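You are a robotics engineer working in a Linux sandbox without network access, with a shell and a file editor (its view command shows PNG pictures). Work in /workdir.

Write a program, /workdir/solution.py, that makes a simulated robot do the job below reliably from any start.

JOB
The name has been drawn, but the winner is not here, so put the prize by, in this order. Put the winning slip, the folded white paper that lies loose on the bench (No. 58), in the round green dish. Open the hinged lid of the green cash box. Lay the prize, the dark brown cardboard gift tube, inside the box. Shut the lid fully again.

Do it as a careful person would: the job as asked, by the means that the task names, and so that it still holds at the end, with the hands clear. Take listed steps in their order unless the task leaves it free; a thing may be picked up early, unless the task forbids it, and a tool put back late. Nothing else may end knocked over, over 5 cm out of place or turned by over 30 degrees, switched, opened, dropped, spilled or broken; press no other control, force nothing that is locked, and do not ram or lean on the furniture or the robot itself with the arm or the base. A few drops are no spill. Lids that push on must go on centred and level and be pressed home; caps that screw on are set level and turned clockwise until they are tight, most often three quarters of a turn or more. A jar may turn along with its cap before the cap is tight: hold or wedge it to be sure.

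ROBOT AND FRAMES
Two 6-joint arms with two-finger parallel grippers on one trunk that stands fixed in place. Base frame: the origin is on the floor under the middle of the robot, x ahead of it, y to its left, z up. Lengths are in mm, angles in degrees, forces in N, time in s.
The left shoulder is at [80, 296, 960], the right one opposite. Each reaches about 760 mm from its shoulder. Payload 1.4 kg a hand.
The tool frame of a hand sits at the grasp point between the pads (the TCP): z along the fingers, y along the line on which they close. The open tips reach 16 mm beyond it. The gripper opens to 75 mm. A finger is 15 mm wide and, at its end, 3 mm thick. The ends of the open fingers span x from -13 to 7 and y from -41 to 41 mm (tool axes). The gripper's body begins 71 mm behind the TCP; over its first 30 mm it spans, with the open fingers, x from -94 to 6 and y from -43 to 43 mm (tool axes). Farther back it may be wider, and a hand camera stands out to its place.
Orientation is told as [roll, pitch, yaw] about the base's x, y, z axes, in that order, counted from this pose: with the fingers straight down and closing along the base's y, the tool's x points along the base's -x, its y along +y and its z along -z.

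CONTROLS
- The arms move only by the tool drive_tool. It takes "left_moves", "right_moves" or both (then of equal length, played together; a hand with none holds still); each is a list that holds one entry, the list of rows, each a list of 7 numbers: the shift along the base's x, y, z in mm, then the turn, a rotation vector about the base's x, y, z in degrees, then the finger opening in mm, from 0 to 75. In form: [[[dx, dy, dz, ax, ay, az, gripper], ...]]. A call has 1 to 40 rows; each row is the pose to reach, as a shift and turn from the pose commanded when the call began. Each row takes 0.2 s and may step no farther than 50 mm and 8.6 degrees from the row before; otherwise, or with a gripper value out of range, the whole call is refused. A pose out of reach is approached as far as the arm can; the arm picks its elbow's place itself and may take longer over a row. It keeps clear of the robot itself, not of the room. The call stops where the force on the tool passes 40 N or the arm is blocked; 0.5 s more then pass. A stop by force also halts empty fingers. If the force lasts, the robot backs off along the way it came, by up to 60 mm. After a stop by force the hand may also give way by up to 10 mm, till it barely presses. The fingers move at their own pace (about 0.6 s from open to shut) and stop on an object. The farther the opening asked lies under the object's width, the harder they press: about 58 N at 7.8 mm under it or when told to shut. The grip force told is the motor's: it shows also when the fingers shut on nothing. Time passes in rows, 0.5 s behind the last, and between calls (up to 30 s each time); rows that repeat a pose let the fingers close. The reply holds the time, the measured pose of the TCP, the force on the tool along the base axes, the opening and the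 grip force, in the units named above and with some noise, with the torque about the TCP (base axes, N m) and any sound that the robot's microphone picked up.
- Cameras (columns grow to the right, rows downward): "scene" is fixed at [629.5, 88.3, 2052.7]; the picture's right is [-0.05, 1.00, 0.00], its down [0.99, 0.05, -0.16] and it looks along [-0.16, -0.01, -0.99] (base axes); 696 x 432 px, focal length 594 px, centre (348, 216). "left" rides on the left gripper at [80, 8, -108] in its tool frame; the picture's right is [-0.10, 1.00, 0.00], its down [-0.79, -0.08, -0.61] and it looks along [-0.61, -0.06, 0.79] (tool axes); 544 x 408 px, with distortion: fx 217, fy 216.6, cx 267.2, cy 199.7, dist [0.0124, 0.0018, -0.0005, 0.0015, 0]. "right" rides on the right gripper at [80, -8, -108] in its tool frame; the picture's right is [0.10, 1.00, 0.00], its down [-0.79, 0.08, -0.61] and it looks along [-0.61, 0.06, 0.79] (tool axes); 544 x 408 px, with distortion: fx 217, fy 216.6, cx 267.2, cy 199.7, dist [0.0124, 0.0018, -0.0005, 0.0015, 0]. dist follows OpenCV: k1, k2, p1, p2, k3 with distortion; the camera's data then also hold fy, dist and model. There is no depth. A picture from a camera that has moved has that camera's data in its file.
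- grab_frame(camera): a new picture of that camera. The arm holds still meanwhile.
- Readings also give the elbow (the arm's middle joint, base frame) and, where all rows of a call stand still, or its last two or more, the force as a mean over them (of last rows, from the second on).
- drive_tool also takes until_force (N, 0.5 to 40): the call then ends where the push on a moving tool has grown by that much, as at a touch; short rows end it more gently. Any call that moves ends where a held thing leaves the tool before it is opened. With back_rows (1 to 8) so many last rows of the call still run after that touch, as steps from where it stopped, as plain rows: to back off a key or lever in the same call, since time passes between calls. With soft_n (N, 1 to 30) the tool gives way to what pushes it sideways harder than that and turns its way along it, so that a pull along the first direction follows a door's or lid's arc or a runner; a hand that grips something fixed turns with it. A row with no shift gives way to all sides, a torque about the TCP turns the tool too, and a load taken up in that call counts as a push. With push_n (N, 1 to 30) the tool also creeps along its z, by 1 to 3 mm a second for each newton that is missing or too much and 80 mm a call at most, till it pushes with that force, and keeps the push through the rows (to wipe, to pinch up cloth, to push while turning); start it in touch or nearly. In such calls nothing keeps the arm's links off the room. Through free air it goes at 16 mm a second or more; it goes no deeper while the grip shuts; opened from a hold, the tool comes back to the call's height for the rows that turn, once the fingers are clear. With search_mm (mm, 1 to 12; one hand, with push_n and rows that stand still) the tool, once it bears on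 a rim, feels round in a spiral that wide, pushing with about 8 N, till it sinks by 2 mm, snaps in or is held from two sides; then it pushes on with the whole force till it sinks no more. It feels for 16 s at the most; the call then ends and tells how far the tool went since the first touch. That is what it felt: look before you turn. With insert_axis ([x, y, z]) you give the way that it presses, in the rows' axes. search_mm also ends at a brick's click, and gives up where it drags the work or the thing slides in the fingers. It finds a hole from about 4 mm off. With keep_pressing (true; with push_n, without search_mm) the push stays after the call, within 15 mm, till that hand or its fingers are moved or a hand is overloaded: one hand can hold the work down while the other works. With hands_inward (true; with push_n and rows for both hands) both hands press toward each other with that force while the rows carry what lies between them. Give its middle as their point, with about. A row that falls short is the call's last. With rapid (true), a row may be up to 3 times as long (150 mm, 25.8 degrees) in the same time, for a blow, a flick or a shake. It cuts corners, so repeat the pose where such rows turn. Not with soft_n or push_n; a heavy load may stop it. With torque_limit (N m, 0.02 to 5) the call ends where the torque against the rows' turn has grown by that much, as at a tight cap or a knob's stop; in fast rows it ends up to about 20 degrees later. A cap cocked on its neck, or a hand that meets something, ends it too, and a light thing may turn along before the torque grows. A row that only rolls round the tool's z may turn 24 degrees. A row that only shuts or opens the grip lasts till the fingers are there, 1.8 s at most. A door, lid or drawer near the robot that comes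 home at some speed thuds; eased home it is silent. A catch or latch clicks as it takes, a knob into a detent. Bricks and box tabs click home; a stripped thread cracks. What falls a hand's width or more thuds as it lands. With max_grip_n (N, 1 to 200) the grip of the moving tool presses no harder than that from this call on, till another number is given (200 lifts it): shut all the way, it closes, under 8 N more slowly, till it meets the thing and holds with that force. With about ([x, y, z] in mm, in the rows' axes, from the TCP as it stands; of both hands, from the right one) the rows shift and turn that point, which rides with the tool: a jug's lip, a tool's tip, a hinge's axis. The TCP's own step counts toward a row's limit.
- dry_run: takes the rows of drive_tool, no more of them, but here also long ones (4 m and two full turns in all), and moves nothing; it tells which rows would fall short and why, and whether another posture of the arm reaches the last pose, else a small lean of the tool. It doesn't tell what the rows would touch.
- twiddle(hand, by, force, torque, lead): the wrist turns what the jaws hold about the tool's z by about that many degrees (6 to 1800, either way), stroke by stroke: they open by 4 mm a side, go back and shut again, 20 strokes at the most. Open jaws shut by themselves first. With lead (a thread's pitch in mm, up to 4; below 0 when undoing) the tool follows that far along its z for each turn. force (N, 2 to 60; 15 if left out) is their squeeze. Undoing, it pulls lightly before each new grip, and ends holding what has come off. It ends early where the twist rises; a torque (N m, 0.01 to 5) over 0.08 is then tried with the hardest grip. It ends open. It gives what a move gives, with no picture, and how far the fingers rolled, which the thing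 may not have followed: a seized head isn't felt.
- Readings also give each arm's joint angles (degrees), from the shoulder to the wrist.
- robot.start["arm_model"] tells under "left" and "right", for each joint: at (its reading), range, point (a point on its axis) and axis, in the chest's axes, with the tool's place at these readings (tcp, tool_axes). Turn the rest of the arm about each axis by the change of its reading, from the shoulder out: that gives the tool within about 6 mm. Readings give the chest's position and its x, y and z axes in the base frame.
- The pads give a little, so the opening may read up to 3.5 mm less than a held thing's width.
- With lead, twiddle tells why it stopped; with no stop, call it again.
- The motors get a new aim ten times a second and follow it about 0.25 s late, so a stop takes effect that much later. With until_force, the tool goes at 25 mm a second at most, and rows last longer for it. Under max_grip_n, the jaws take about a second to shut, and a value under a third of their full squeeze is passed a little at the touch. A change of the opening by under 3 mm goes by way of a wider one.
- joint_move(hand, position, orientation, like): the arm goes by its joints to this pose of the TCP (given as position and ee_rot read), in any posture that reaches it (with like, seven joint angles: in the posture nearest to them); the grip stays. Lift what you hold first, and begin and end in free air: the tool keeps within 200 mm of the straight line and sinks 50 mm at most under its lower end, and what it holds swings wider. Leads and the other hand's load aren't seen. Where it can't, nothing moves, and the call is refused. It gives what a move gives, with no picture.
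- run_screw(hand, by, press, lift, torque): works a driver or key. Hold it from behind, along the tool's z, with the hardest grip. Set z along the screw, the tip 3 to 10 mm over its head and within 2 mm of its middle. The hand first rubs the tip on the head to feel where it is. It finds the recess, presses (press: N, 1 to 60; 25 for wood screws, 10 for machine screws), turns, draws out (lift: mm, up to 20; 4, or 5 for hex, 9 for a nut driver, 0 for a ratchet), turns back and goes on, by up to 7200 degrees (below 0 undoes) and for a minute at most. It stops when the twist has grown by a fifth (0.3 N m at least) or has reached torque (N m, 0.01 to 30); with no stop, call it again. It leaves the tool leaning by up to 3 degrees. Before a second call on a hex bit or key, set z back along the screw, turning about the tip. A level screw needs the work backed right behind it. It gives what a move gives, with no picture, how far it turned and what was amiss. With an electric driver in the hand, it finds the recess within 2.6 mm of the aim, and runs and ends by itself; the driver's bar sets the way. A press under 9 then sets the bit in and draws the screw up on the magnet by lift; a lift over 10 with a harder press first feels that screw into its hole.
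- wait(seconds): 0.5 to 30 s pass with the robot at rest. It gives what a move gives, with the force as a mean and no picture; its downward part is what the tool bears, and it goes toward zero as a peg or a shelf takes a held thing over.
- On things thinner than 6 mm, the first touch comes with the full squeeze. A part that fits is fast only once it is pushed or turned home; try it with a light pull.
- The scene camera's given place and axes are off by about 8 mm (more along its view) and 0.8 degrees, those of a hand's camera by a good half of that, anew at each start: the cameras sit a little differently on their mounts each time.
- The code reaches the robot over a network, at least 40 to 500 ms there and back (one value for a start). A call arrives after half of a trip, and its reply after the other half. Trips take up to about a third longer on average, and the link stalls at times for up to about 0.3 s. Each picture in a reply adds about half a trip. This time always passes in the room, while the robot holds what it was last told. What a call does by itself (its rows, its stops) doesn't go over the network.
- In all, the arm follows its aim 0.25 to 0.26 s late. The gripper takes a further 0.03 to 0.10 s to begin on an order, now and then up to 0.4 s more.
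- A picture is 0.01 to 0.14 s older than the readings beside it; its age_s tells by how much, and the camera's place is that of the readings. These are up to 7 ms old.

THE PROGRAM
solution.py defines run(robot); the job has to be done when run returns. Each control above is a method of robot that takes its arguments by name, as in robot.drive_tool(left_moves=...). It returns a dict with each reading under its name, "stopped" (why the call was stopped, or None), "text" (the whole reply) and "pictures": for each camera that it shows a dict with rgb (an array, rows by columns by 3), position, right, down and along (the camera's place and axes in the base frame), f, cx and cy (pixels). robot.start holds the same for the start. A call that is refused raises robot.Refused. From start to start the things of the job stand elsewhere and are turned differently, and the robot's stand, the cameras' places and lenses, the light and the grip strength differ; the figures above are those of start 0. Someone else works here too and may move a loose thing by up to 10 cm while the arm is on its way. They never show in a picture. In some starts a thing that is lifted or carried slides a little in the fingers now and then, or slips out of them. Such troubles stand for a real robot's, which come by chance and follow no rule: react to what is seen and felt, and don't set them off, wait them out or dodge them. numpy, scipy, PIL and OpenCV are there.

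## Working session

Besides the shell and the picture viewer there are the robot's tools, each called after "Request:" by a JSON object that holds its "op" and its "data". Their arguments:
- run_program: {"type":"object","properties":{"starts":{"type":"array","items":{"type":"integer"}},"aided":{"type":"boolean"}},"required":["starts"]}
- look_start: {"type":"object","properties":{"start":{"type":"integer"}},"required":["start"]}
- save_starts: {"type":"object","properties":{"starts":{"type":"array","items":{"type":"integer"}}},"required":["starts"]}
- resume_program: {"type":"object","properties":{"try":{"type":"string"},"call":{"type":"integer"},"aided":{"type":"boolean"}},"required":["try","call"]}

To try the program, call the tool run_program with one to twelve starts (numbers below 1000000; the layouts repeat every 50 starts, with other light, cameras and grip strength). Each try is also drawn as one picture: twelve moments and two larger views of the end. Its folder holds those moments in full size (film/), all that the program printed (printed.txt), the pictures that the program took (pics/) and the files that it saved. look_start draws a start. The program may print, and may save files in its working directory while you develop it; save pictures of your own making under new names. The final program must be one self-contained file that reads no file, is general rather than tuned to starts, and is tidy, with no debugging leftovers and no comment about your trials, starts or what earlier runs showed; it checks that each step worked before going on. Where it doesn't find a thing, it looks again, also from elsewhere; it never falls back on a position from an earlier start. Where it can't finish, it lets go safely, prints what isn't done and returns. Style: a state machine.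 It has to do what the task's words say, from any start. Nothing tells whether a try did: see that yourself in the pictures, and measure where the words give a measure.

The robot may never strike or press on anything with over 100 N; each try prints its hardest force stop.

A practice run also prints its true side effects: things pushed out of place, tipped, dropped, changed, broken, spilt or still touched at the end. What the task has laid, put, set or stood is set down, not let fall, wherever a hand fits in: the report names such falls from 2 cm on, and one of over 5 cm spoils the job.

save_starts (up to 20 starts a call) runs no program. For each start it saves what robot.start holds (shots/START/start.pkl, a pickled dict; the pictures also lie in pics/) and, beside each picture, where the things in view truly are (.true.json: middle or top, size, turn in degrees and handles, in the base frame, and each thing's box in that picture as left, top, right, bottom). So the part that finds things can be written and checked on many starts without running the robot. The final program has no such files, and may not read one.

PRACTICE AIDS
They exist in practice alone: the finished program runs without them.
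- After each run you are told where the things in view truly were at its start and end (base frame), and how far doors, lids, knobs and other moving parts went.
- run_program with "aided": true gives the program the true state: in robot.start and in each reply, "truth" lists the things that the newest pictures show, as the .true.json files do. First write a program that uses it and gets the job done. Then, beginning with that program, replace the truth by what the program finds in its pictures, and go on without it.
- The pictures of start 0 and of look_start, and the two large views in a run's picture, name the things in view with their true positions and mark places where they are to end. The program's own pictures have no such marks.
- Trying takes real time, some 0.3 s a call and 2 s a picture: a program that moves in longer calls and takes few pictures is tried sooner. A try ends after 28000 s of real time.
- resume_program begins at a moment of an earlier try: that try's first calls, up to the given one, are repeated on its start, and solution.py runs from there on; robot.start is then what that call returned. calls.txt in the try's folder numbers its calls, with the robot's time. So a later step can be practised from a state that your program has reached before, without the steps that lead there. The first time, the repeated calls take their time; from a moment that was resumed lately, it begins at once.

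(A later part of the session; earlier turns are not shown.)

```bash
cd /workdir && cat src/a_geom.py src/c_arm.py
```

```text
"""Put the winning slip in the dish, then shut the gift tube in the cash box.

Things are located in the scene picture. A hand's picture is matched to the grain
of the bench in that picture, which tells where the hand truly is. Grips and
paths are searched against a model of the arm and of what stands on the bench.
Lengths are in mm and angles in degrees. A spot is (x, y, heading) on the bench.
"""
import copy
from collections import namedtuple
from contextlib import suppress
from dataclasses import dataclass, replace
from functools import partial
from itertools import product, takewhile
from typing import Callable

import cv2
import numpy as np
from scipy import ndimage
from scipy.optimize import least_squares
from scipy.spatial import cKDTree
from scipy.spatial.transform import Rotation

RNG = np.random.default_rng(0)
X, Y, Z = np.eye(3)
DOWN = np.diag([-1.0, 1.0, -1.0])
BENCH = 910.0


class Setback(Exception):
    """A step did not work as planned."""


# ---------------------------------------------------------------- geometry

def unit(v):
    return v / np.linalg.norm(v, axis=-1, keepdims=True)


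def spin(vector):
    """Rotation matrices of rotation vectors."""
    vector = np.asarray(vector, float)
    matrices = Rotation.from_rotvec(vector.reshape(-1, 3), degrees=True).as_matrix()
    return matrices.reshape(vector.shape + (3,))


def turn(axis, angle):
    return spin(np.multiply.outer(angle, axis))


def turn_between(start, end):
    matrices = end @ np.swapaxes(start, -1, -2)
    vectors = Rotation.from_matrix(matrices.reshape(-1, 3, 3)).as_rotvec(degrees=True)
    return vectors.reshape(matrices.shape[:-1])


def apply(matrix, vector):
    return np.einsum('...ij,...j->...i', matrix, vector)


def vec(*parts):
    return np.stack(np.broadcast_arrays(*parts), -1).astype(float)


def placed(spot, points):
    """Points of a thing, given in its own frame, when it stands at a spot."""
    spot = np.asarray(spot, float)
    return apply(turn(Z, spot[..., 2]), points) + vec(spot[..., 0], spot[..., 1], BENCH)


def within(spot, points):
    """The inverse of placed()."""
    return (points - placed(spot, np.zeros(3))) @ turn(Z, spot[2])


def apart(a, b):
    return np.hypot(a[0] - b[0], a[1] - b[1])


def near(spot, distance):
    return lambda point: apart(point, spot) < distance


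def wrapped(angle, period=360.0):
    return (angle + period / 2) % period - period / 2


class Pose:
    """Positions with their axes, any number of them at once."""

    def __init__(self, at, axes):
        shape = np.broadcast_shapes(at.shape[:-1], axes.shape[:-2])
        self.at, self.axes = np.broadcast_to(at, shape + (3,)), np.broadcast_to(axes, shape + (3, 3))

    @classmethod
    def of(cls, spot):
        return cls(placed(spot, np.zeros(3)), turn(Z, spot[..., 2]))

    def __getitem__(self, index):
        return Pose(self.at[index], self.axes[index])

    def shifted(self, offset):
        return Pose(self.at + apply(self.axes, offset), self.axes)

    def turned(self, axis, angle):
        return Pose(self.at, self.axes @ turn(axis, angle))

    def raised(self, height):
        return Pose(self.at + vec(0, 0, height), self.axes)

    def moved(self, change):
        """Shifted and turned along and about the base's axes."""
        return Pose(self.at + change[..., :3], spin(change[..., 3:]) @ self.axes)

    def change_to(self, other):
        return np.concatenate([other.at - self.at, turn_between(self.axes, other.axes)], -1)

    def outward(self, points):
        return self.at[..., None, :] + points @ np.swapaxes(self.axes, -1, -2)

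    def inward(self, points):
        return (points - self.at[..., None, :]) @ self.axes


def search(score, low, high, count, rounds, seeds=()):
    """Maximise a vectorised score between bounds by ever narrower random draws."""
    low, high = np.asarray(low, float), np.asarray(high, float)
    draws = np.vstack([*seeds, RNG.uniform(low, high, (2 * count, len(low)))])
    for done in range(rounds):
        values = score(draws)
        order = np.argsort(-values)[:max(count // (10 + 5 * done), 3)]
        best = draws[order]
        noise = RNG.normal(size=(count, len(low))) * (high - low) * 0.13 * 0.62 ** done
        offspring = best[RNG.integers(len(best), size=count)] + noise
        draws = np.vstack([best, np.clip(offspring, low, high)])
    return best[0], values[order[0]]


# ------------------------------------------------------ shapes of the things

def rounded_rectangle(half_x, half_y, height, radius=9.0):
    t = np.radians([0, 30, 60, 90])
    corner = vec(half_x + radius * (np.cos(t) - 1), half_y + radius * (np.sin(t) - 1), height)
    return np.vstack([corner * [i, j, 1] for i in (1, -1) for j in (1, -1)])


def circle(radius, height):
    t = np.radians(np.arange(0, 360, 18))
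    return vec(radius * np.cos(t), radius * np.sin(t), height)


def octagon(along):
    t = np.radians(np.arange(22.5, 360, 45))
    return vec(along, 21 * np.cos(t), 20 + 21 * np.sin(t))


# A shape is a list of convex parts. The x axis of the box runs from hinge to tab,
# that of the tube along it and that of the slip away from its fold.
HINGE = np.array([-86.0, 0.0, 54.0])
WIDE_OPEN = 105.0
BOX_BODY = np.vstack([rounded_rectangle(77, 118, 1), rounded_rectangle(83, 124, 54)])
BOX_MOUTH = [rounded_rectangle(80, 121, 54)]
BOX_FOOT = vec(*np.meshgrid(np.linspace(-80, 80, 7), np.linspace(-120, 120, 9)), 20).reshape(-1, 3)
BOX_LID = np.vstack([rounded_rectangle(*size) for size in
                     ((83, 124, 54), (81, 122, 75), (71, 112, 81), (53, 94, 82))])
TUBE = [np.vstack([octagon(-81.5), octagon(81.5)])]
TUBE_SLEEVE = [np.vstack([octagon(-66), octagon(66)])]
DISH = [np.vstack([circle(48, 0), circle(65, 24)])]
SLIP = [vec([-12, -12, 26, 26], [-13, 13, -13, 13], 1),
        vec([-12, -12, 13, 13], [-13, 13, -13, 13], [1, 1, 29, 29])]


def box_shape(lid):
    return [BOX_BODY, HINGE + apply(turn(Y, -lid), BOX_LID - HINGE)]



# ---------------------------------------------------------------- the arms

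# The joints are counted as azimuth, upper arm's rise, elbow, wrist, swing and roll.
LOWEST = np.array([-110.0, -28, 8, -70, -85, -115])
HIGHEST = np.array([110.0, 150, 156, 97, 85, 115])
RESERVE = np.array([0.0, 0, 6, 2, 1, 1])
STIFFNESS = np.array([80e3, 80e3, 80e3, 10e3, 10e3, 10e3]) * np.radians(1) ** 2
UPPER_ARM, FOREARM, WRIST_LINK = 264.0, 252.3, 74.0
WRIST = np.array([-44.0, 0.0, -166.5])
PAD = np.array([1.0, 0.0, 9.0])
FINGER = [(13, -3, 1.5), (4, -12, 2.5), (-6, -19, 3.5), (-16, -26, 4.5),
          (-27, -35, 6.5), (-39, -46, 8), (-52, -61, 10), (-65, -82, 11.5)]
GRIPPER = ([(x, y, -86, 16) for x in (-9, -32, -56, -79) for y in (-30, 0, 30)]
           + [(-44, 0, z, 31) for z in (-115, -140, -165)] + [(-80, 0, -112, 18)]
           + [(x, 0, -110, 12) for x in (0, 20, 40, 60)] + [(84, 0, -113, 22)])
NO_LOAD = np.zeros((0, 4))
# Covariances of the six joints' errors and of the shift and turn that remain against the scene.
FIRST_DOUBT = np.diag([0.4, 0.3, 0.3, 2, 1.5, 2, 13, 13, 2, 0.4, 0.4, 0.4]) ** 2
FRESH_DOUBT = np.diag([0, 0, 0, 0, 0, 0, 1.5, 1.5, 1, 0.35, 0.35, 0.35]) ** 2


def ahead(azimuth, rise):
    azimuth, rise = np.radians(azimuth), np.radians(rise)
    return vec(np.cos(azimuth) * np.cos(rise), np.sin(azimuth) * np.cos(rise), np.sin(rise))


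def forward(root, joints):
    """The pose that an arm reaches with these joints."""
    azimuth, upper, elbow, wrist, swing, roll = np.moveaxis(joints, -1, 0)
    pitch = upper - elbow - wrist
    links = ((20, 0), (UPPER_ARM, upper), (FOREARM, upper - elbow), (WRIST_LINK, pitch))
    centre = root + sum(length * ahead(azimuth, rise) for length, rise in links)
    axes = turn(Z, azimuth) @ turn(Y, -pitch - 90) @ turn(X, swing) @ DOWN @ turn(Z, roll)
    return Pose(centre - axes @ WRIST, axes)


def inverse(root, pose):
    """The joints that reach a pose. Out of reach, the elbow's angle is below zero."""
    x, y, z = np.moveaxis(pose.shifted(WRIST).at - root, -1, 0)
    azimuth = np.arctan2(y, x)
    axes = turn(Z, -np.degrees(azimuth)) @ pose.axes
    pitch = np.arctan2(axes[..., 2, 2], axes[..., 0, 2])
    out, up = np.hypot(x, y) - 20 - WRIST_LINK * np.cos(pitch), z - WRIST_LINK * np.sin(pitch)
    stretch = (out ** 2 + up ** 2 - UPPER_ARM ** 2 - FOREARM ** 2) / (2 * UPPER_ARM * FOREARM)
    elbow = np.arccos(np.clip(stretch, -1, 1)) - np.maximum(stretch - 1, 0)
    upper = np.arctan2(up, out) + np.angle(UPPER_ARM + FOREARM * np.exp(1j * elbow))
    axes = turn(Y, np.degrees(pitch)) @ axes
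    swing = np.arctan2(axes[..., 1, 2], axes[..., 0, 2])
    roll = np.arctan2(axes[..., 2, 1], -axes[..., 2, 0])
    return np.degrees(vec(azimuth, upper, elbow, upper - elbow - pitch, swing, roll))


def rows_for(change, step, angle):
    return np.maximum(np.linalg.norm(change[..., :3], axis=-1) / step,
                      np.linalg.norm(change[..., 3:], axis=-1) / angle)


def slack(joints):
    return (np.minimum(joints - LOWEST, HIGHEST - joints) - RESERVE).min(-1)


class Hand:
    """An arm with its gripper and camera. Poses are true ones; aims are in terms of its readings."""

    def __init__(self, robot, name):
        self.robot, self.name, self.reply = robot, name, robot.start
        self.side = 1 if name == 'left' else -1
        self.root = vec(60, 300 * self.side, 960)
        self.joint_error, self.pose_error, self.doubt = np.zeros(6), np.zeros(6), FIRST_DOUBT
        self.opening, self.load, self.heard_click = 75.0, NO_LOAD, False
        self.aim = self.read_pose
        self.mount = find_mount(View(robot.start['pictures'][name]), self.read_pose)

    def reading(self, what):
        return np.array(self.reply[f'{self.name}_{what}'], float)

    @property
    def read_pose(self):
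        axes = Rotation.from_euler('xyz', self.reading('ee_rot'), degrees=True).as_matrix()
        return Pose(self.reading('position'), axes @ DOWN)

    @property
    def posture(self):
        return inverse(self.root, self.read_pose)

    @property
    def pose(self):
        return self.pose_at(self.posture)

    def mirrored(self, posture):
        return posture * [self.side, 1, 1, 1, self.side, self.side]

    def pose_at(self, joints):
        return forward(self.root, joints + self.joint_error).moved(self.pose_error)

    def joints(self, pose):
        return inverse(self.root, pose.moved(-self.pose_error)) - self.joint_error

    def aim_for(self, pose):
        """The aim within reach that comes nearest to a pose."""
        joints = self.joints(pose)
        joints += max(LOWEST[2] - joints[2], 0) * np.array([0, 0.5, 1, -0.5, 0, 0])
        return forward(self.root, np.clip(joints, LOWEST, HIGHEST))

    def levers(self, joints):
        """How the hand shifts and turns for a degree of each joint."""
        joints = joints[..., None, :]
        return self.pose_at(joints).change_to(self.pose_at(joints + 0.01 * np.eye(6))) / 0.01

    def exerting(self, pose, force):
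        """Where to aim so that the soft joints hold the hand in a pose while it exerts a force."""
        joints = self.joints(pose)
        return self.pose_at(joints + apply(self.levers(joints)[..., :3], force) / STIFFNESS)

    def balls(self, pose, opening):
        """Balls that fill hand, load and arm: centres, radii and which of them may touch."""
        fingers = [(x, side * (opening / 2 + radius), z, radius) for z, back, radius in FINGER
                   for x in np.linspace(6 - radius, back + radius, 2 + -back // 22) for side in (1, -1)]
        tool = np.vstack([self.load, fingers, GRIPPER])
        azimuth, upper, elbow, wrist = np.moveaxis(self.joints(pose), -1, 0)[:4]
        link, motor = (ahead(azimuth, upper - elbow - wrist + more) for more in (0, 90))
        centre = pose.shifted(WRIST).at
        joint, forearm = centre - WRIST_LINK * link, ahead(azimuth, upper - elbow - 14)
        arm = [centre + 40 * motor, centre + 72 * motor, joint + 40 * motor + 25 * link]
        arm += [joint - back * forearm for back in range(0, 226, 45)]
        radii = np.r_[tool[:, 3], 33, 35, 30, 42, 38, 35, 35, 35, 35]
        tips = np.r_[[True] * len(self.load), tool[len(self.load):, 2] > -20, [False] * len(arm)]
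        return np.concatenate([pose.outward(tool[:, :3]), np.stack(arm, -2)], -2), radii, tips > 0

    def reset_aim(self):
        """Take the pose that is read for the one that is commanded."""
        self.aim = self.read_pose

    def follow(self, way, step=30.0, rest=1, **options):
        """Aim at these poses in turn, by at most step a row, and rest for some rows."""
        poses = [self.aim]
        for goal in way:
            change = poses[-1].change_to(self.aim_for(goal))
            count = int(rows_for(change, step, 7)) + 1
            poses += poses[-1].moved(np.outer(np.arange(1, count + 1) / count, change))
        poses = poses[1:] + poses[-1:] * rest
        while poses:
            changes = [self.aim.change_to(pose) for pose in poses[:40]]
            rows = [[*change.tolist(), float(self.opening)]
                    for change in takewhile(lambda c: np.linalg.norm(c[3:]) < 170, changes)]
            self.reply = self.robot.drive_tool(**{f'{self.name}_moves': [rows]}, **options)
            self.aim, poses = poses[len(rows) - 1], poses[len(rows):]
            self.heard_click |= 'click' in self.reply['text']
            trace_move(self, self.pose_at(inverse(self.root, self.aim)), len(rows))  #DEV
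            astray = np.linalg.norm(self.reading('position') - self.aim.at) > 120
            if self.reply['stopped'] or astray or 'out of reach' in self.reply['text']:
                self.reset_aim()
                raise Setback(f"the {self.name} arm stopped short: {self.reply['stopped']}")

    def ease(self, way, force=(0, 0, 0)):
        """Move leg by leg, each making up for what the soft joints lost on the one before."""
        lag = np.zeros(6)
        for pose in way:
            self.follow([self.exerting(pose.moved(lag), force)], step=10)
            lag = np.clip(lag + self.pose.change_to(pose), -12, 12)
            trace('      off', pose.change_to(self.pose))  #DEV

    def close(self, force):
        """Shut the fingers; gives the opening at which they come to rest."""
        self.opening = 0.0
        self.follow([], rest=4, max_grip_n=force)
        return self.reading('opening')

    def open(self, width):
        self.opening = width
        self.follow([], rest=3)

    def swing(self, path):
        """Move along a fine path of joint angles."""
        poses = self.pose_at(path)
        rows = np.r_[0, rows_for(poses[:-1].change_to(poses[1:]), 32, 6.3).cumsum()]
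        self.follow(poses[np.searchsorted(rows, np.linspace(0, rows[-1], int(rows[-1]) + 2)[1:])], 45)
        if np.linalg.norm(self.reading('position') - self.aim.at) > 18:
            self.reset_aim()
            self.follow(poses[-1:])

    def look(self, scene):
        """Take a picture and learn from it where the hand truly is."""
        view = View(self.robot.grab_frame(camera=self.name)['pictures'][self.name])
        read = self.read_pose
        view.place += read.axes @ self.mount
        believed = view.moved(read.change_to(self.pose), read.at)
        centres, radii, _ = self.balls(self.pose, self.reading('opening'))
        believed.hide(centres, radii + 5)
        view.hidden = believed.hidden
        effect = np.vstack([self.levers(self.posture), np.eye(6)]).T
        doubt = self.doubt + FRESH_DOUBT
        scatter = effect @ doubt @ effect.T
        spread = np.maximum(1.2 * np.sqrt(scatter.diagonal()), (4, 4, 3, 1.2, 1.2, 1.2))
        error = GrainMatch(view, scene, read.at, read.change_to(self.pose), spread).solve()
        if error is None:
            return believed
        trace('   surprise', self.pose.change_to(read.moved(error)))  #DEV
        gain = doubt @ effect.T @ np.linalg.inv(scatter)
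        correction = gain @ self.pose.change_to(read.moved(error))
        self.joint_error += correction[:6]
        self.pose_error += correction[6:]
        self.doubt = doubt - gain @ effect @ doubt
        return view.moved(error, read.at)
```

```bash
cd /workdir && cat src/b_see.py
```

```text
# ---------------------------------------------------------------- pictures

WOOD_COLOUR = np.float32([215, 175, 118])


def blur(image, sigma):
    return cv2.GaussianBlur(image, (0, 0), sigma)


def halved(image):
    return cv2.resize(image, None, fx=0.5, fy=0.5, interpolation=cv2.INTER_AREA)


def grown(mask, pixels):
    return cv2.dilate(np.uint8(mask), np.ones((2 * pixels + 1,) * 2, np.uint8)) > 0


def balanced(raw):
    """The picture with the bench in its usual colour, allowing for channels that are clipped."""
    r, g, b = cv2.split(raw)
    wood = (r >= 0.97 * g) & (g > 0.5 * r) & (b < 0.8 * g) & (b > 0.4 * g) & (r > 100)
    sound = wood & (r < 248)
    if sound.sum() < 500:
        return raw
    colour = np.median(raw[sound] / g[sound, None], 0) * np.median(g[wood])
    colour[2] = np.median(b[wood])
    rgb = raw * WOOD_COLOUR / colour
    for channel in (1, 0):
        clipped = raw[..., channel] > 245
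        rgb[clipped & (b < 245), channel] *= 1.08 if channel else 1
        rgb[clipped, channel] = np.maximum(rgb[clipped, channel], 1.02 * rgb[clipped, channel + 1])
    return rgb


class View:
    """A picture, sorted by colour, with the place and the lens of its camera."""

    def __init__(self, picture):
        raw = np.float32(picture['rgb'])
        axes = np.array([picture['right'], picture['down'], picture['along']], float).T
        self.place = np.array(picture['position'], float)
        self.axes = Rotation.from_matrix(axes).as_matrix()
        self.focus = np.array([picture['f'], picture.get('fy', picture['f'])])
        self.centre = np.array([picture['cx'], picture['cy']]) - 0.5
        self.distortion = picture.get('dist', np.zeros(5))
        self.size = raw.shape[:2]
        self.hidden = np.zeros(self.size, bool)
        self.rgb = balanced(raw)
        r, g, b = cv2.split(blur(self.rgb, 0.7))
        self.grain = np.log(self.rgb[..., 2] + 0.5 * self.rgb[..., 1] + 20)
        self.greenness = g - r
        self.green = (g - r > 2 + 0.04 * g) & (g > 0.95 * b)
        self.white = (g > 90) & (b > 0.85 * g) & (r < 1.3 * g) & (r > g - 4)
        self.wood = (r > 80) & (r > 0.97 * g) & (g > 0.66 * r) & (b < 0.88 * g)
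        self.dark = (r < 125) & (g < 85) & ~self.green & ~(self.wood & (b < 0.72 * g))
        self.brown = self.dark & (r > 1.25 * g + 2) & (r < 2 * g + 4) & (g > b)

    def bend(self, n):
        k1, k2, p1, p2, k3 = map(float, self.distortion)
        x, y = np.clip(n[..., 0], -3, 3), np.clip(n[..., 1], -3, 3)
        r = x * x + y * y
        radial = r * (k1 + r * (k2 + r * k3))
        return np.stack([x * radial + 2 * p1 * x * y + p2 * (r + 2 * x * x),
                         y * radial + 2 * p2 * x * y + p1 * (r + 2 * y * y)], -1)

    def lens(self, local):
        n = local[..., :2] / np.maximum(local[..., 2:], 5.0)
        return (n + self.bend(n)) * self.focus + self.centre

    def project(self, points):
        return self.lens((points - self.place) @ self.axes)

    def rays(self, pixels):
        """Lines of sight in the camera's axes."""
        n = seen = (pixels - self.centre) / self.focus
        for _ in range(3):
            n = seen - self.bend(n)
        return unit(vec(n[..., 0], n[..., 1], 1))

    def hit(self, rays, height):
        """Where lines of sight come down to a height over the bench."""
        way = rays @ self.axes.T
        return self.place + way * (BENCH + height - self.place[2]) / np.minimum(way[..., 2:], -1e-3)

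    def sample(self, image, points):
        pixels = np.float32(self.project(points))
        return cv2.remap(image, pixels[..., 0], pixels[..., 1], cv2.INTER_LINEAR)

    def silhouette(self, parts):
        mask = np.zeros(self.size, np.uint8)
        for points in parts:
            cv2.fillConvexPoly(mask, cv2.convexHull(np.int32(8 * self.project(points))), 1, shift=3)
        return mask > 0

    def outline(self, shape, spot):
        return self.silhouette([placed(spot, part) for part in shape])

    def hide(self, centres, radii):
        """Mark what lies behind these balls as unseen."""
        depths = (centres - self.place) @ self.axes[:, 2]
        mask = np.uint8(self.hidden)
        for (u, v), radius, depth in zip(self.project(centres), radii, depths):
            if depth > 55:
                cv2.circle(mask, (round(u), round(v)), round(self.focus[0] * radius / depth), 1, -1)
        self.hidden = mask > 0

    def moved(self, error, about):
        """The view with its camera turned about a point and shifted."""
        view, rotation = copy.copy(self), spin(error[3:])
        view.place = about + rotation @ (self.place - about) + error[:3]
        view.axes = rotation @ self.axes
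        return view


# -------------------------------------------------- where a hand truly is

FINGER_EDGE = np.array([[-24, 37.5, -12], [-13, 37.5, 4], [-4, 37.5, 14], [6, 38.3, 15],
                        [6, 40.4, 15], [6, 42.8, 1], [6, 45.4, -12], [6, 49.8, -24]])


def find_mount(view, tool):
    """How far a hand's camera sits off its given place, from the open fingers' edges."""
    ends = tool.outward(np.array([(a * [1, side, 1], b * [1, side, 1]) for side in (1, -1)
                                  for a, b in zip(FINGER_EDGE, FINGER_EDGE[1:])]))
    along = np.repeat(ends[:, 1] - ends[:, 0], 5, 0)
    shares = np.tile(np.linspace(0.15, 0.85, 5), len(ends))
    points = np.repeat(ends[:, 0], 5, 0) + along * shares[:, None]
    du, dv = unit(view.project(points + unit(along)) - view.project(points)).T[..., None]
    slope_v, slope_u = np.gradient(blur(np.sqrt(view.rgb), 0.9), axis=(0, 1))
    best = np.zeros(3)
    for steps in (np.arange(-14, 14.1, 1.0), np.arange(-1.2, 1.3, 0.2)):
        shifts = best + vec(*np.meshgrid(steps, steps, steps)).reshape(-1, 3)
        seen = points - (shifts @ tool.axes.T)[:, None]
        su, sv = view.sample(slope_u, seen), view.sample(slope_v, seen)
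        edge = np.linalg.norm(su * dv - sv * du, axis=-1) - np.linalg.norm(su * du + sv * dv, axis=-1)
        best = shifts[np.sqrt(np.maximum(edge, 0)).mean(1).argmax()]
    return best


class GrainMatch:
    """Finds the error (shift, turn) of a hand's pose from the grain of the bench."""

    def __init__(self, view, scene, tcp, expected, spread):
        self.view, self.scene, self.tcp = view, scene, tcp
        self.expected, self.spread = expected, np.asarray(spread, float)
        self.rays = view.rays(vec(*np.indices(view.size)[::-1]))
        self.bare = ~grown(~view.wood | view.hidden, 2)
        self.reference = np.dstack([scene.grain, ~grown(~scene.wood | scene.hidden, 2)])

    def compare(self, error):
        """The grain as seen and as foretold, where both show the bench, and the points there."""
        view = self.view.moved(error, self.tcp)
        points = view.hit(self.rays, 0)
        foretold = self.scene.sample(self.reference, points)
        steep = self.rays @ view.axes[2] < -0.14
        both = np.float32(halved(foretold[..., 1] * self.bare * steep) > 0.99)

        def mean(image, sigma):
            return blur(image * both, sigma) / (blur(both, sigma) + 1e-4)

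        def detail(image):
            band = mean(image, 0.9) - mean(image, 4)
            return both * band / np.sqrt(mean(band * band, 7) + 0.008 ** 2)

        return detail(halved(view.grain)), detail(halved(foretold[..., 0])), both > 0, halved(points)

    def by_patches(self, error, reach, size=14):
        seen, foretold, both, points = self.compare(error)
        seen = np.pad(seen, reach)
        matches, centres = [], []
        for v in range(size, both.shape[0] - size, 12):
            for u in range(size, both.shape[1] - size, 16):
                patch = np.s_[v - size:v + size + 1, u - size:u + size + 1]
                if both[v, u] and both[patch].mean() > 0.45:
                    around = seen[v - size:, u - size:][:2 * (size + reach) + 1, :2 * (size + reach) + 1]
                    match = cv2.matchTemplate(around, foretold[patch], cv2.TM_CCORR_NORMED)
                    matches.append(np.pad(np.maximum(match, 0) ** 2, 1))
                    centres.append((u, v))
        if len(centres) < 6:
            return error
        matches, centres = np.array(matches), np.array(centres)
        matches += ndimage.maximum_filter(matches, (1, 3, 3))
        points = points[centres[:, 1], centres[:, 0]] - self.tcp

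        def score(errors):
            local = (points - errors[:, None, :3]) @ spin(errors[:, 3:]) + self.tcp
            shift = self.view.project(local) / 2 - 0.25 - centres
            u, v = np.clip(np.rint(shift + reach + 1), 0, 2 * reach + 2).astype(int).T
            unlikely = (((errors - self.expected) / self.spread) ** 2).sum(1)
            return matches[np.arange(len(centres)), v.T, u.T].mean(1) - 0.004 * unlikely

        seeds = [error, error + RNG.normal(size=(3000, 6)) * self.spread * reach / 22]
        return search(score, error - 3 * self.spread, error + 3 * self.spread, 2000, 7, seeds)[0]

    def solve(self):
        """The error, or None if the two pictures do not agree."""
        error = self.by_patches(self.by_patches(self.expected, 22), 8)
        for _ in range(6):
            seen, foretold, both, points = self.compare(error)
            inner = ~grown(~both, 1)
            if inner.sum() < 2500:
                return None
            alike = blur(seen * foretold, 6) / np.sqrt(blur(seen ** 2, 6) * blur(foretold ** 2, 6) + 1e-6)
            slope = vec(*np.gradient((seen + foretold) / 2)[::-1])[inner]
            pixels = np.array([self.view.moved(error + step, self.tcp).project(points[inner]) / 2
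                               for step in np.vstack([np.zeros(6), 0.1 * np.eye(6)])])
            effect = ((pixels[1:] - pixels[0]) * slope).sum(-1) / 0.1
            weighted = effect * np.clip(alike[inner], 0, 1) ** 4 / 12
            pull = weighted @ (foretold - seen)[inner] - (error - self.expected) / self.spread ** 2
            error = error + 1.3 * np.linalg.solve(weighted @ effect.T + np.diag(self.spread ** -2), pull)
        agreement = (seen * foretold).sum() / np.sqrt((seen ** 2).sum() * (foretold ** 2).sum())
        trace('   match', error, 'agreement', round(float(agreement), 2), inner.sum())  #DEV
        return error if agreement > 0.55 else None


# ----------------------------------------------------------- finding things

def fit_outline(view, layers, seed, reach, swing):
    """The spot near seed at which shapes cover the most of their weights in the picture."""
    limit = np.array(view.size[::-1])

    def covered(weight, shape, spots):
        parts = [view.project(placed(spots[:, None], part)) for part in shape]
        pixels = np.concatenate(parts, 1)
        low = np.clip(pixels.min(1), 0, limit - 1).astype(int)
        high = np.clip(pixels.max(1) + 2, low + 1, limit).astype(int)
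        sums = []
        for i, (a, b) in enumerate(zip(low, high)):
            mask = np.zeros((b - a)[::-1], np.uint8)
            for part in parts:
                cv2.fillConvexPoly(mask, cv2.convexHull(np.int32(8 * (part[i] - a))), 1, shift=3)
            sums.append((weight[a[1]:b[1], a[0]:b[0]] * mask).sum())
        return np.array(sums)

    span = np.array([reach, reach, swing])
    return search(lambda spots: sum(covered(*layer, spots) for layer in layers),
                  seed - span, seed + span, 160, 9, [seed])


def candidates(view, seeds, colour, neutral, shape, allowed, *layers):
    """Fit the shape to each likely blob of seeds.

    Yields the spot, the pixels that it covers, the share of them that has the thing's
    colour and the share of their surroundings that has it too.
    """
    points = np.vstack(shape)
    known = ~(neutral | view.hidden)
    layers = [(np.float32(np.where(colour, 1, -1) * known), shape), *layers]
    _, _, stats, centres = cv2.connectedComponentsWithStats(np.uint8(seeds & ~view.hidden))
    for area, centre in zip(stats[1:, cv2.CC_STAT_AREA], centres[1:]):
        seed = view.hit(view.rays(centre), points[:, 2].mean()) * [1, 1, 0]
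        if area < 20 or not allowed(seed):
            continue
        if not 0.15 < area / (view.outline(shape, seed).sum() + 1) < 3.5:
            continue
        spot, _ = fit_outline(view, layers, seed, 15 + 0.3 * np.ptp(points[:, 0]), 180)
        whole = view.outline(shape, spot)
        inside = whole & known
        if inside.sum() > max(20, 0.35 * whole.sum()):
            margin = 1 + int(np.sqrt(whole.sum()) / 15)
            ring = grown(whole, 2 * margin + 1) & ~grown(whole, margin)
            yield spot, inside, colour[inside].mean(), (colour & known)[ring].mean()


def best_spot(rated, least):
    trace('   rated', sorted([(round(float(v), 2), s.round().tolist()) for v, s in rated])[::-1][:3])  #DEV
    value, spot = max(rated, key=lambda pair: pair[0], default=(-1, None))
    return spot if value > least else None


def find_slip(view, allowed, close_up=False):
    """Unlike a gleam, the slip has nothing dark round it; unlike a note's corner, it is whole and white."""
    white = ~grown(~grown(view.white, 1), 1)
    rated = []
    for spot, inside, fill, spill in candidates(view, white, white, view.dark, SLIP, allowed):
        ring = placed(spot, circle(45, 0))
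        around = view.silhouette([ring]) & ~(inside | view.hidden | view.green)
        dark = view.dark[around].sum() / (around.sum() + 1)
        unseen = 1 - view.sample(np.float32(~view.hidden), ring[None]).mean()
        _, g, b = view.rgb[inside & white].sum(0) + 1
        rated.append((fill - 2 * spill - 2 * dark - 0.5 * unseen - 3 * max(0.96 - b / g, 0), spot))
    return best_spot(rated, 0.3 if close_up else 0.45)


def find_dish(view, allowed):
    green = ndimage.binary_fill_holes(~grown(~grown(view.green, 2), 2))
    found = candidates(view, green, green, view.hidden, DISH, allowed)
    return best_spot([(fill - spill, spot) for spot, _, fill, spill in found], 0.55)


def find_tube(view, allowed, close_up=False):
    """A brown sleeve between black caps. From close up, a gleam may turn part of the sleeve grey."""
    seeds = grown(~grown(~grown(view.brown, 1), 2), 1)
    lettering = view.white & grown(view.brown, 3)
    brownness = np.where(view.brown, 0.5, 0 if close_up else -0.5) * (view.dark & ~view.hidden)
    sleeve = np.float32(brownness), TUBE_SLEEVE
    rated = []
    for spot, inside, fill, spill in candidates(view, seeds, view.dark, lettering, TUBE, allowed, sleeve):
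        middle = view.outline(TUBE_SLEEVE, spot)
        shares = [(view.brown & part).sum() / ((view.dark & part).sum() + 1)
                  for part in (inside & middle, inside & ~grown(middle, 1))]
        rated.append((fill - 0.5 * spill + shares[0] - 0.5 * shares[1], spot))
    return best_spot(rated, 0.8 if close_up else 1.15)


def fit_box_edges(view, spot, lid):
    """Refine the spot of the box on the edges between its green and the bench."""
    steps = np.arange(-6, 6.1, 0.25)
    greenness = np.where(view.hidden, np.float32(np.nan), view.greenness)
    start = spot
    for _ in range(3):
        points, normals = [], []
        for part in box_shape(lid):
            corners = view.project(placed(spot, part))
            hull = cv2.convexHull(np.float32(corners), returnPoints=False)[:, 0]
            for i, j in zip(hull, np.roll(hull, -1)):
                shares = np.linspace(0, 1, int(np.linalg.norm(part[j] - part[i]) / 4) + 1)[1:-1]
                points += [part[i] + share * (part[j] - part[i]) for share in shares]
                normals += [unit(corners[j] - corners[i])[::-1] * [1, -1]] * len(shares)
        points, normals = np.array(points), np.array(normals)
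        across = view.project(placed(spot, points))[:, None] + normals[:, None] * steps[:, None]
        profile = cv2.remap(greenness, *np.float32(across.T).swapaxes(1, 2), cv2.INTER_CUBIC,
                            borderValue=np.nan)
        clear = np.isfinite(profile).all(1) & (profile[:, 0] > 8) & (profile[:, -1] < 0)
        steepest = (profile[clear, :-8] - profile[clear, 8:]).argmax(1) + 4
        edge, points, normals = across[clear, steepest], points[clear], normals[clear]

        def misfit(trial):
            off = ((view.project(placed(trial, points)) - edge) * normals).sum(1)
            return np.r_[off, 0.3 * (trial - start)]

        spot = least_squares(misfit, spot, loss='soft_l1', f_scale=0.5).x
    return spot


def tab_evidence(view, spot):
    """Above zero if the shut box has its tab, not its two hinges, toward its x axis.

    Both stand out alike on the two halves of their side. A plain side in full view has the tab.
    """
    def stands_out(side, part, beside):
        halves = []
        for half in (1, -1):
            strip = placed(spot, vec(side * np.arange(80, 95), half * np.arange(104)[:, None], 57))
            r, g, _ = cv2.split(np.sqrt(view.sample(view.rgb, strip)))
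            looks = np.hstack([g / 6, g - r])
            halves.append(looks[part].mean(0) - looks[beside].mean(0))
        return np.sqrt(max((halves[0] * halves[1]).mean(), 0))

    evidence = 0.2 * np.tanh(10 * unit(within(spot, view.place))[0])
    for side in (1, -1):
        evidence += side * stands_out(side, np.r_[:31], np.r_[38:47])
        evidence -= side * stands_out(side, np.r_[54:87], np.r_[39:47, 94:102])
    return evidence


def find_box(view, before, lids):
    """The spot of the box and which of these angles its lid has. before is its last spot, if any."""
    green = ndimage.binary_fill_holes(view.green)
    weight = np.float32(np.where(green, 1, np.where(view.wood, -1, -0.5)) * ~view.hidden)
    if before is None:
        inmost = np.unravel_index(ndimage.distance_transform_edt(green).argmax(), view.size)
        seed = view.hit(view.rays(np.array(inmost[::-1])), 60) * [1, 1, 0]
        fits = {0.0: fit_outline(view, [(weight, box_shape(0))], seed, 80, 90)}
    else:
        fits = {lid: fit_outline(view, [(weight, box_shape(lid))], before, 130, 45) for lid in lids}
    lid = max(fits, key=lambda angle: fits[angle][1])
    covered = green[view.outline(box_shape(lid), fits[lid][0]) & ~view.hidden]
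    trace('   lid fits', fits, covered.mean().round(2))  #DEV
    if covered.sum() < 0.7 * len(covered) + 200:
        return None, lid
    spot = fit_box_edges(view, fits[lid][0], lid)
    if before is None:
        trace('   tab evidence', tab_evidence(view, spot))  #DEV
        spot[2] += 0 if tab_evidence(view, spot) > 0 else 180
    return spot, lid
```

```bash
cd /workdir && cat src/d_plan.py
```

```text
# ---------------------------------------------------------------- planning

CELL = 4.0
GRID = vec(np.arange(150, 1000, CELL)[:, None], np.arange(-800, 800, CELL), BENCH)
CLUTTER_HEIGHT = 36.0
TRUNK = (0, 0, 700), (120, 370, 320)
BLOCKS = {'tube': ((0, 0, 20), (82, 20, 20)), 'slip': ((7, 0, 15), (19, 13, 15)),
          'lid': ((88, 0, 14), (87, 124, 14)), 'handle': ((86, 0, 32), (4, 40, 7))}
AMPLE, FAIR, TIGHT = 14.0, 8.0, 3.0
HOVER, STAND_OFF = 70.0, 45.0


def slab(points, middle, half):
    """Distance from a block; inside it, below zero."""
    beyond = [abs(points[..., i] - middle[i]) - half[i] for i in range(len(half))]
    return np.sqrt(sum(np.maximum(b, 0) ** 2 for b in beyond)) + np.minimum(np.max(beyond, 0), 0)


def lid_pose(box, lid):
    return Pose.of(box).shifted(HINGE).turned(Y, -np.asarray(lid))


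class Bench:
    """Where the things are, and how much room they leave."""

    def __init__(self, scene):
        self.spots, self.lid = {}, 0.0
        wood = scene.sample(np.float32(scene.wood), GRID)[:, abs(GRID[0, :, 1]) < 400]
        self.edge = GRID[np.argmax(ndimage.median_filter(wood.mean(1), 9) > 0.3), 0, 0]
        self.map_clutter(scene)

    def map_clutter(self, scene):
        bare = scene.sample(np.float32(scene.wood | scene.hidden), GRID + 12 * Z) > 0.5
        clutter = ndimage.binary_opening(~bare & (GRID[..., 0] > self.edge + 16), iterations=2)
        self.bare = CELL * ndimage.distance_transform_edt(~clutter)

    def imagined(self, lid, **changes):
        """The bench as it would be with this angle of the lid and with things elsewhere or gone."""
        bench = copy.copy(self)
        bench.lid = lid
        bench.spots = {name: spot for name, spot in {**self.spots, **changes}.items() if spot is not None}
        return bench

    def bare_around(self, points):
        cells = np.clip((points - GRID[0, 0])[..., :2] / CELL, 0, np.subtract(self.bare.shape, 1))
        return self.bare[cells[..., 0].astype(int), cells[..., 1].astype(int)]

    def gap(self, points, lid, without=None, touching=False):
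        """Distance to the nearest thing. Points that are touching ignore bench top and lid."""
        height, bare = points[..., 2] - BENCH, self.bare_around(points)
        touchable = [slab(points, (self.edge + 990, 0, BENCH - 500), (1000, 2000, 500))]
        gaps = [np.hypot(bare, np.maximum(height - CLUTTER_HEIGHT, 0)), slab(points, *TRUNK)]
        for name, spot in self.spots.items():
            if name == without:
                continue
            local = within(spot, points)
            if name == 'box':
                wall = slab(local, (0, 0), (82, 123)) + 0.11 * np.clip(54 - height, 0, 54)
                gaps.append(np.hypot(wall, np.maximum(height - 53, 0)) - 1)
                local = lid_pose(spot, lid).inward(points)
                touchable += [slab(local, *BLOCKS['lid']), slab(local, *BLOCKS['handle'])]
            elif name == 'dish':
                rim = np.hypot(local[..., 0], local[..., 1]) - 62
                gaps.append(np.hypot(rim, np.maximum(height - 21, 0)) - 3)
            else:
                gaps.append(slab(local, *BLOCKS[name]))
        return np.minimum(np.min(gaps, 0), np.where(touching, np.inf, np.min(touchable, 0)))

    def room(self, hand, pose, opening, lid, without=None, touching=False):
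        """How far an arm in this pose is from striking something or from its joints' ends."""
        centres, radii, tips = hand.balls(pose, opening)
        gap = (self.gap(centres, lid, without, tips & touching) - radii).min(-1)
        return np.minimum(gap, 2 * slack(hand.joints(pose)))

    def route(self, hand, goal, without=None):
        """A clear path of joint angles to the goal; a load stays over the bench if it can."""
        start = hand.posture

        def path(bulges, count):
            share = np.linspace(0, 1, count)[:, None]
            return start + share * (goal - start) + np.sin(np.pi * share * [1, 2, 3]) @ bulges

        ends = self.room(hand, hand.pose_at(np.array([start, goal])), hand.opening, self.lid, without)
        ramp = 4.0 * np.arange(30)
        wanted = np.minimum(np.minimum(ends[0] + ramp, ends[1] + ramp[::-1]), 30)

        def shortfall(bulges):
            poses = hand.pose_at(path(bulges, len(wanted)))
            room = self.room(hand, poses, hand.opening, self.lid, without)
            overhang = np.maximum(self.edge + 40 - poses.at[..., 0], 0) * bool(len(hand.load))
            return (np.maximum(wanted - room, 0) ** 2 + overhang).mean(-1), room.min(-1)

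        def score(draws):
            return -shortfall(draws.reshape(-1, 3, 6))[0] - (draws ** 2).sum(1) / 150

        bulge = np.zeros((3, 6))
        if shortfall(bulge)[0] > 2:
            limit = np.outer([1, 0.5, 0.25], [40, 40, 50, 50, 40, 40]).ravel()
            bulge = search(score, -limit, limit, 160, 8, [bulge.ravel()])[0].reshape(3, 6)
        trace('   route', hand.name, ends, shortfall(bulge), bulge[0])  #DEV
        if shortfall(bulge)[1] < min(ends.min() - TIGHT, 2 * TIGHT):
            raise Setback(f'the {hand.name} arm has no clear way')
        return path(bulge, 400)


def best_plan(options, rate, low, high, least=TIGHT):
    """The option and the parameters that leave most room at least cost, if they leave enough."""
    def score(option, draws):
        room, cost = rate(*option, *draws.T[..., None])
        return np.minimum(room.min(-1), AMPLE) - cost[:, 0]

    plans = []
    for count in (200, 700):
        for option in options:
            parameters, value = search(partial(score, option), low, high, count, 9)
            plans.append((value, option, parameters))
        plans.sort(key=lambda plan: -plan[0])
        options = [option for value, option, _ in plans[:3] if value > -20]
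    for value, option, parameters in plans:
        trace('   plan', [getattr(o, 'name', getattr(o, '__name__', o)) for o in option], parameters, round(value, 1), rate(*option, *parameters)[0].min().round(1))  #DEV
        if rate(*option, *parameters)[0].min() > least:
            return *option, *parameters
    return None


Site = namedtuple('Site', 'spot floor scatter reserved', defaults=(0, 0, cKDTree([Z])))
Transfer = namedtuple('Transfer', 'hand grip spots slants')


@dataclass(frozen=True)
class Thing:
    """A loose thing and how it is held."""
    name: str
    find: Callable
    balls: list
    grip_height: float
    grip_heading: float
    opening: float
    release: float
    force: float
    widths: tuple
    leeway: tuple

    def grip_pose(self, spot, lean, along, roll, tilt):
        """The hand that holds it at a spot: leaning and shifted along it, rolled round it."""
        middle = Pose.of(spot).raised(self.grip_height + 1.4 * abs(tilt))
        held = middle.turned(Z, self.grip_heading).turned(Y, -tilt).shifted(vec(along, 0, 0))
        return held.turned(X, roll).turned(Y, 180 - lean).shifted(-PAD)


WINNING_SLIP = Thing('slip', find_slip, balls=[(x, 0, 16, 20) for x in (-13, 13)],
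                     grip_height=20, grip_heading=90, opening=46, release=62, force=30,
                     widths=(0.6, 30), leeway=(0, 15, 0))
FALLEN_SLIP = replace(WINNING_SLIP, grip_height=11, opening=58)
GIFT_TUBE = Thing('tube', find_tube, balls=[(x, 0, 20, 21) for x in range(-69, 70, 23)],
                  grip_height=16, grip_heading=0, opening=62, release=52, force=20,
                  widths=(32, 47), leeway=(50, 35, 8))


def target_site(target, spot):
    floor, scatter = {'dish': (6, 5), 'box': (3, 50), 'bench': (0, 0)}[target]
    return Site(spot, floor, scatter)


def plan_transfer(bench, thing, hands, sites, grip=None, least=0.0):
    """One grip on a thing that suits all the sites. At a site with scatter it may lie any way."""
    def unpack(flips, parameters):
        for site, flip, i in zip(sites, flips, range(0, 10, 5)):
            x, y, heading, *slant = parameters[i:i + 5]
            yield site.spot + vec(x, y, heading + flip), slant

    def rate(hand, flips, lean, along, *parameters):
        rooms, cost = [], 0.03 * abs(lean - 15) + 0.08 * abs(along)
        for site, (spot, (roll, tilt)) in zip(sites, unpack(flips, parameters)):
            poses = thing.grip_pose(spot, lean, along, roll, tilt).raised([site.floor, site.floor + HOVER])
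            opening = thing.release if site.floor else thing.opening
            room = bench.room(hand, poses, opening, bench.lid, thing.name, touching=True)
            cost = cost + (0.002 if site.floor else 0.012) * roll ** 2 + 0.6 * abs(tilt)
            if site.scatter:
                points = Pose.of(spot).raised(AMPLE + 5).outward(balls[:, :3])
                gap = np.min([bench.gap(points, bench.lid, thing.name), points[..., 0] - bench.edge,
                              site.reserved.query(points)[0] - 35], 0)
                room = np.minimum(room, (gap - balls[:, 3]).min(-1))
                cost = cost + 2 * np.linalg.norm((spot - site.spot)[..., :2], axis=-1) / site.scatter
            rooms.append(room)
        return np.min(rooms, 0), cost

    balls, (along, roll, tilt) = np.array(thing.balls), thing.leeway
    high = np.ravel([(scatter, scatter, 90 * bool(scatter), *((roll, tilt) if floor else (13, 0)))
                     for _, floor, scatter, _ in sites])
    low, high = np.r_[grip or (-55, -along), -high], np.r_[grip or (55, along), high]
    plan = best_plan(product(hands, product((0, 180), repeat=len(sites))), rate, low, high, least)
    return plan and Transfer(plan[0], plan[2:4], *zip(*unpack(plan[1], plan[4:])))


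class ByHandle:
    """The lid is moved by a square pinch on the low handle on its top."""
    opening, force = 36, 200
    low, high = (-30, -35, -7, -11), (30, 80, 7, 11)
    lid_weight, pinched_from, lowest, pressed = 5.5, 0.0, 0.0, 0.0

    def __init__(self, box, flip, along, lean, first_roll, last_roll):
        self.box, self.flip, self.along, self.lean = box, flip, along, lean
        self.rolls = first_roll, last_roll
        self.cost = 0.02 * abs(along) + 0.02 * abs(lean - 30) + 0.004 * (first_roll ** 2 + last_roll ** 2)

    def roll(self, lid):
        return self.rolls[0] + (self.rolls[1] - self.rolls[0]) * lid / WIDE_OPEN

    def pose(self, lid, back=0.0, past=0.0):
        handle = lid_pose(self.box, lid).shifted(vec(86 + past, self.along, 34)).turned(Y, -self.roll(lid))
        return handle.shifted(vec(0, 0, back)).turned(Z, self.flip).turned(Y, 180 - self.lean).shifted(-PAD)

    def approach(self, lid):
        """A rolled hand aims past the handle, so that its lower finger meets it first."""
        roll = self.roll(lid)
        return self.pose(lid, np.array([25, 8, -4]) + 0.07 * abs(roll), 0.22 * roll)


class ByHandleAslant(ByHandle):
    """A pinch that reaches farther, but bears less pull."""
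    low, high = (-30, -35, -45, -45), (30, 80, 45, 45)


class ByTab:
    """A finger lifts the lid by its tab and skirt; near upright, the skirt is pinched."""
    opening, force = 60, 15
    low, high = (-1, -40, -40, -15), (1, 40, 40, 8)
    lid_weight, pinched_from, lowest, pressed = 2.0, 61.0, 4.0, -5.0
    # Angle of the lid, the lower fingertip's x and z in the lid's frame, the hand's pitch.
    STATIONS = np.array([(-8, 165, -12, 30), (0, 166, -12, 30), (6, 165, -2, 30), (14, 152, -5, 29),
                         (25, 145, 4, 15), (40, 144, 17, 5), (50, 141, 24, -4), (61, 139, 23, -21),
                         (105, 139, 18, 15)], float)

    def __init__(self, box, flip, side, first_yaw, last_yaw, steeper):
        self.box, self.flip, self.along, self.steeper = box, flip, np.copysign(22, side), steeper
        self.yaws = first_yaw, last_yaw
        self.cost = 0.12 * abs(first_yaw) + 0.05 * abs(last_yaw) + 0.1 * abs(steeper + 8)

    def pose(self, lid, back=0.0):
        x, z, pitch = (np.interp(lid, self.STATIONS[:, 0], column) for column in self.STATIONS.T[1:])
        pitch = pitch + self.steeper * np.interp(lid, (14, 30), (1, 0))
        yaw = self.yaws[0] + (self.yaws[1] - self.yaws[0]) * lid / WIDE_OPEN
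        tip = lid_pose(self.box, lid).shifted(vec(x, self.along, z)).turned(Y, lid - 90 - pitch)
        middle = tip.turned(X, yaw).shifted(vec(self.opening / 2, 0, -16 - np.asarray(back)))
        return middle.turned(Z, self.flip)

    def approach(self, lid):
        return self.pose(lid, [25, 8, 0])


def plan_lid(bench, hands, choices):
    """The hand that moves the lid and its track, by the first of the choices that leaves its room."""
    lids = np.array([0, 0, 14, 40, ByTab.pinched_from, 85, WIDE_OPEN, WIDE_OPEN])

    def rate(hand, kind, *parameters):
        track = kind(bench.spots['box'], *parameters)
        backs = np.array([STAND_OFF, 20 * (kind is ByTab), 0, 0, 0, 0, 0, STAND_OFF])
        return bench.room(hand, track.pose(lids, backs), kind.opening, lids, touching=True), track.cost

    for kind, least in choices:
        plan = best_plan(product(hands, [kind], (90, -90)), rate, kind.low, kind.high, least)
        if plan:
            return plan[0], kind(bench.spots['box'], *plan[2:])
    return None


def plan_slide(bench, hands, goal):
    """The hand that slides the shut box to a spot and its tracks at both ends."""
    benches, kind = (bench, bench.imagined(0.0, box=goal)), ByHandleAslant

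    def rate(hand, *parameters):
        tracks = [kind(each.spots['box'], *parameters) for each in benches]
        rooms = [each.room(hand, track.pose(0.0, [0, STAND_OFF]), kind.opening, 0.0, touching=True)
                 for each, track in zip(benches, tracks)]
        return np.minimum(*rooms), tracks[0].cost + 0.2 * abs(tracks[0].along)

    plan = best_plan(product(hands, (90, -90)), rate, kind.low, kind.high)
    return plan and (plan[0], *(kind(each.spots['box'], *plan[1:]) for each in benches))


def plan_tube_spot(bench, hands, shift, least):
    """Where the tube has to lie so that the box can be slid by this shift, opened and filled."""
    start, tube = bench.spots['box'], bench.spots['tube']
    box = start + shift
    way = placed(np.linspace(start, box, 6)[:, None], BOX_FOOT).reshape(-1, 3)
    new_ground = way[slab(within(start, way), (0, 0), (90, 130)) > 0]

    def plan_box(tube_spot):
        shut = bench.imagined(0.0, tube=tube_spot)
        if shift.any() and (box[0] < bench.edge + 70 or shut.gap(new_ground, 0.0, 'box').min() < TIGHT):
            return None
        plan = plan_lid(shut.imagined(0.0, box=box), hands, ((ByHandle, least), (ByTab, TIGHT)))
        return plan if plan and (not shift.any() or plan_slide(shut, hands, box)) else None

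    def plan_from(site, room):
        opened = bench.imagined(WIDE_OPEN, box=box)
        return plan_transfer(opened, GIFT_TUBE, hands, (site, target_site('box', box)), least=room)

    lid_plan = plan_box(None)
    if not lid_plan:
        return None
    if plan_from(Site(tube), least) and plan_box(tube):
        return tube
    hand, track = lid_plan
    arm = hand.balls(track.pose(np.linspace(0, WIDE_OPEN, 5)), track.opening)[0].reshape(-1, 3)
    transfer = plan_from(Site(tube, 0, 300, cKDTree(np.vstack([way, arm]))), least + 2)
    return transfer and transfer.spots[0]
```

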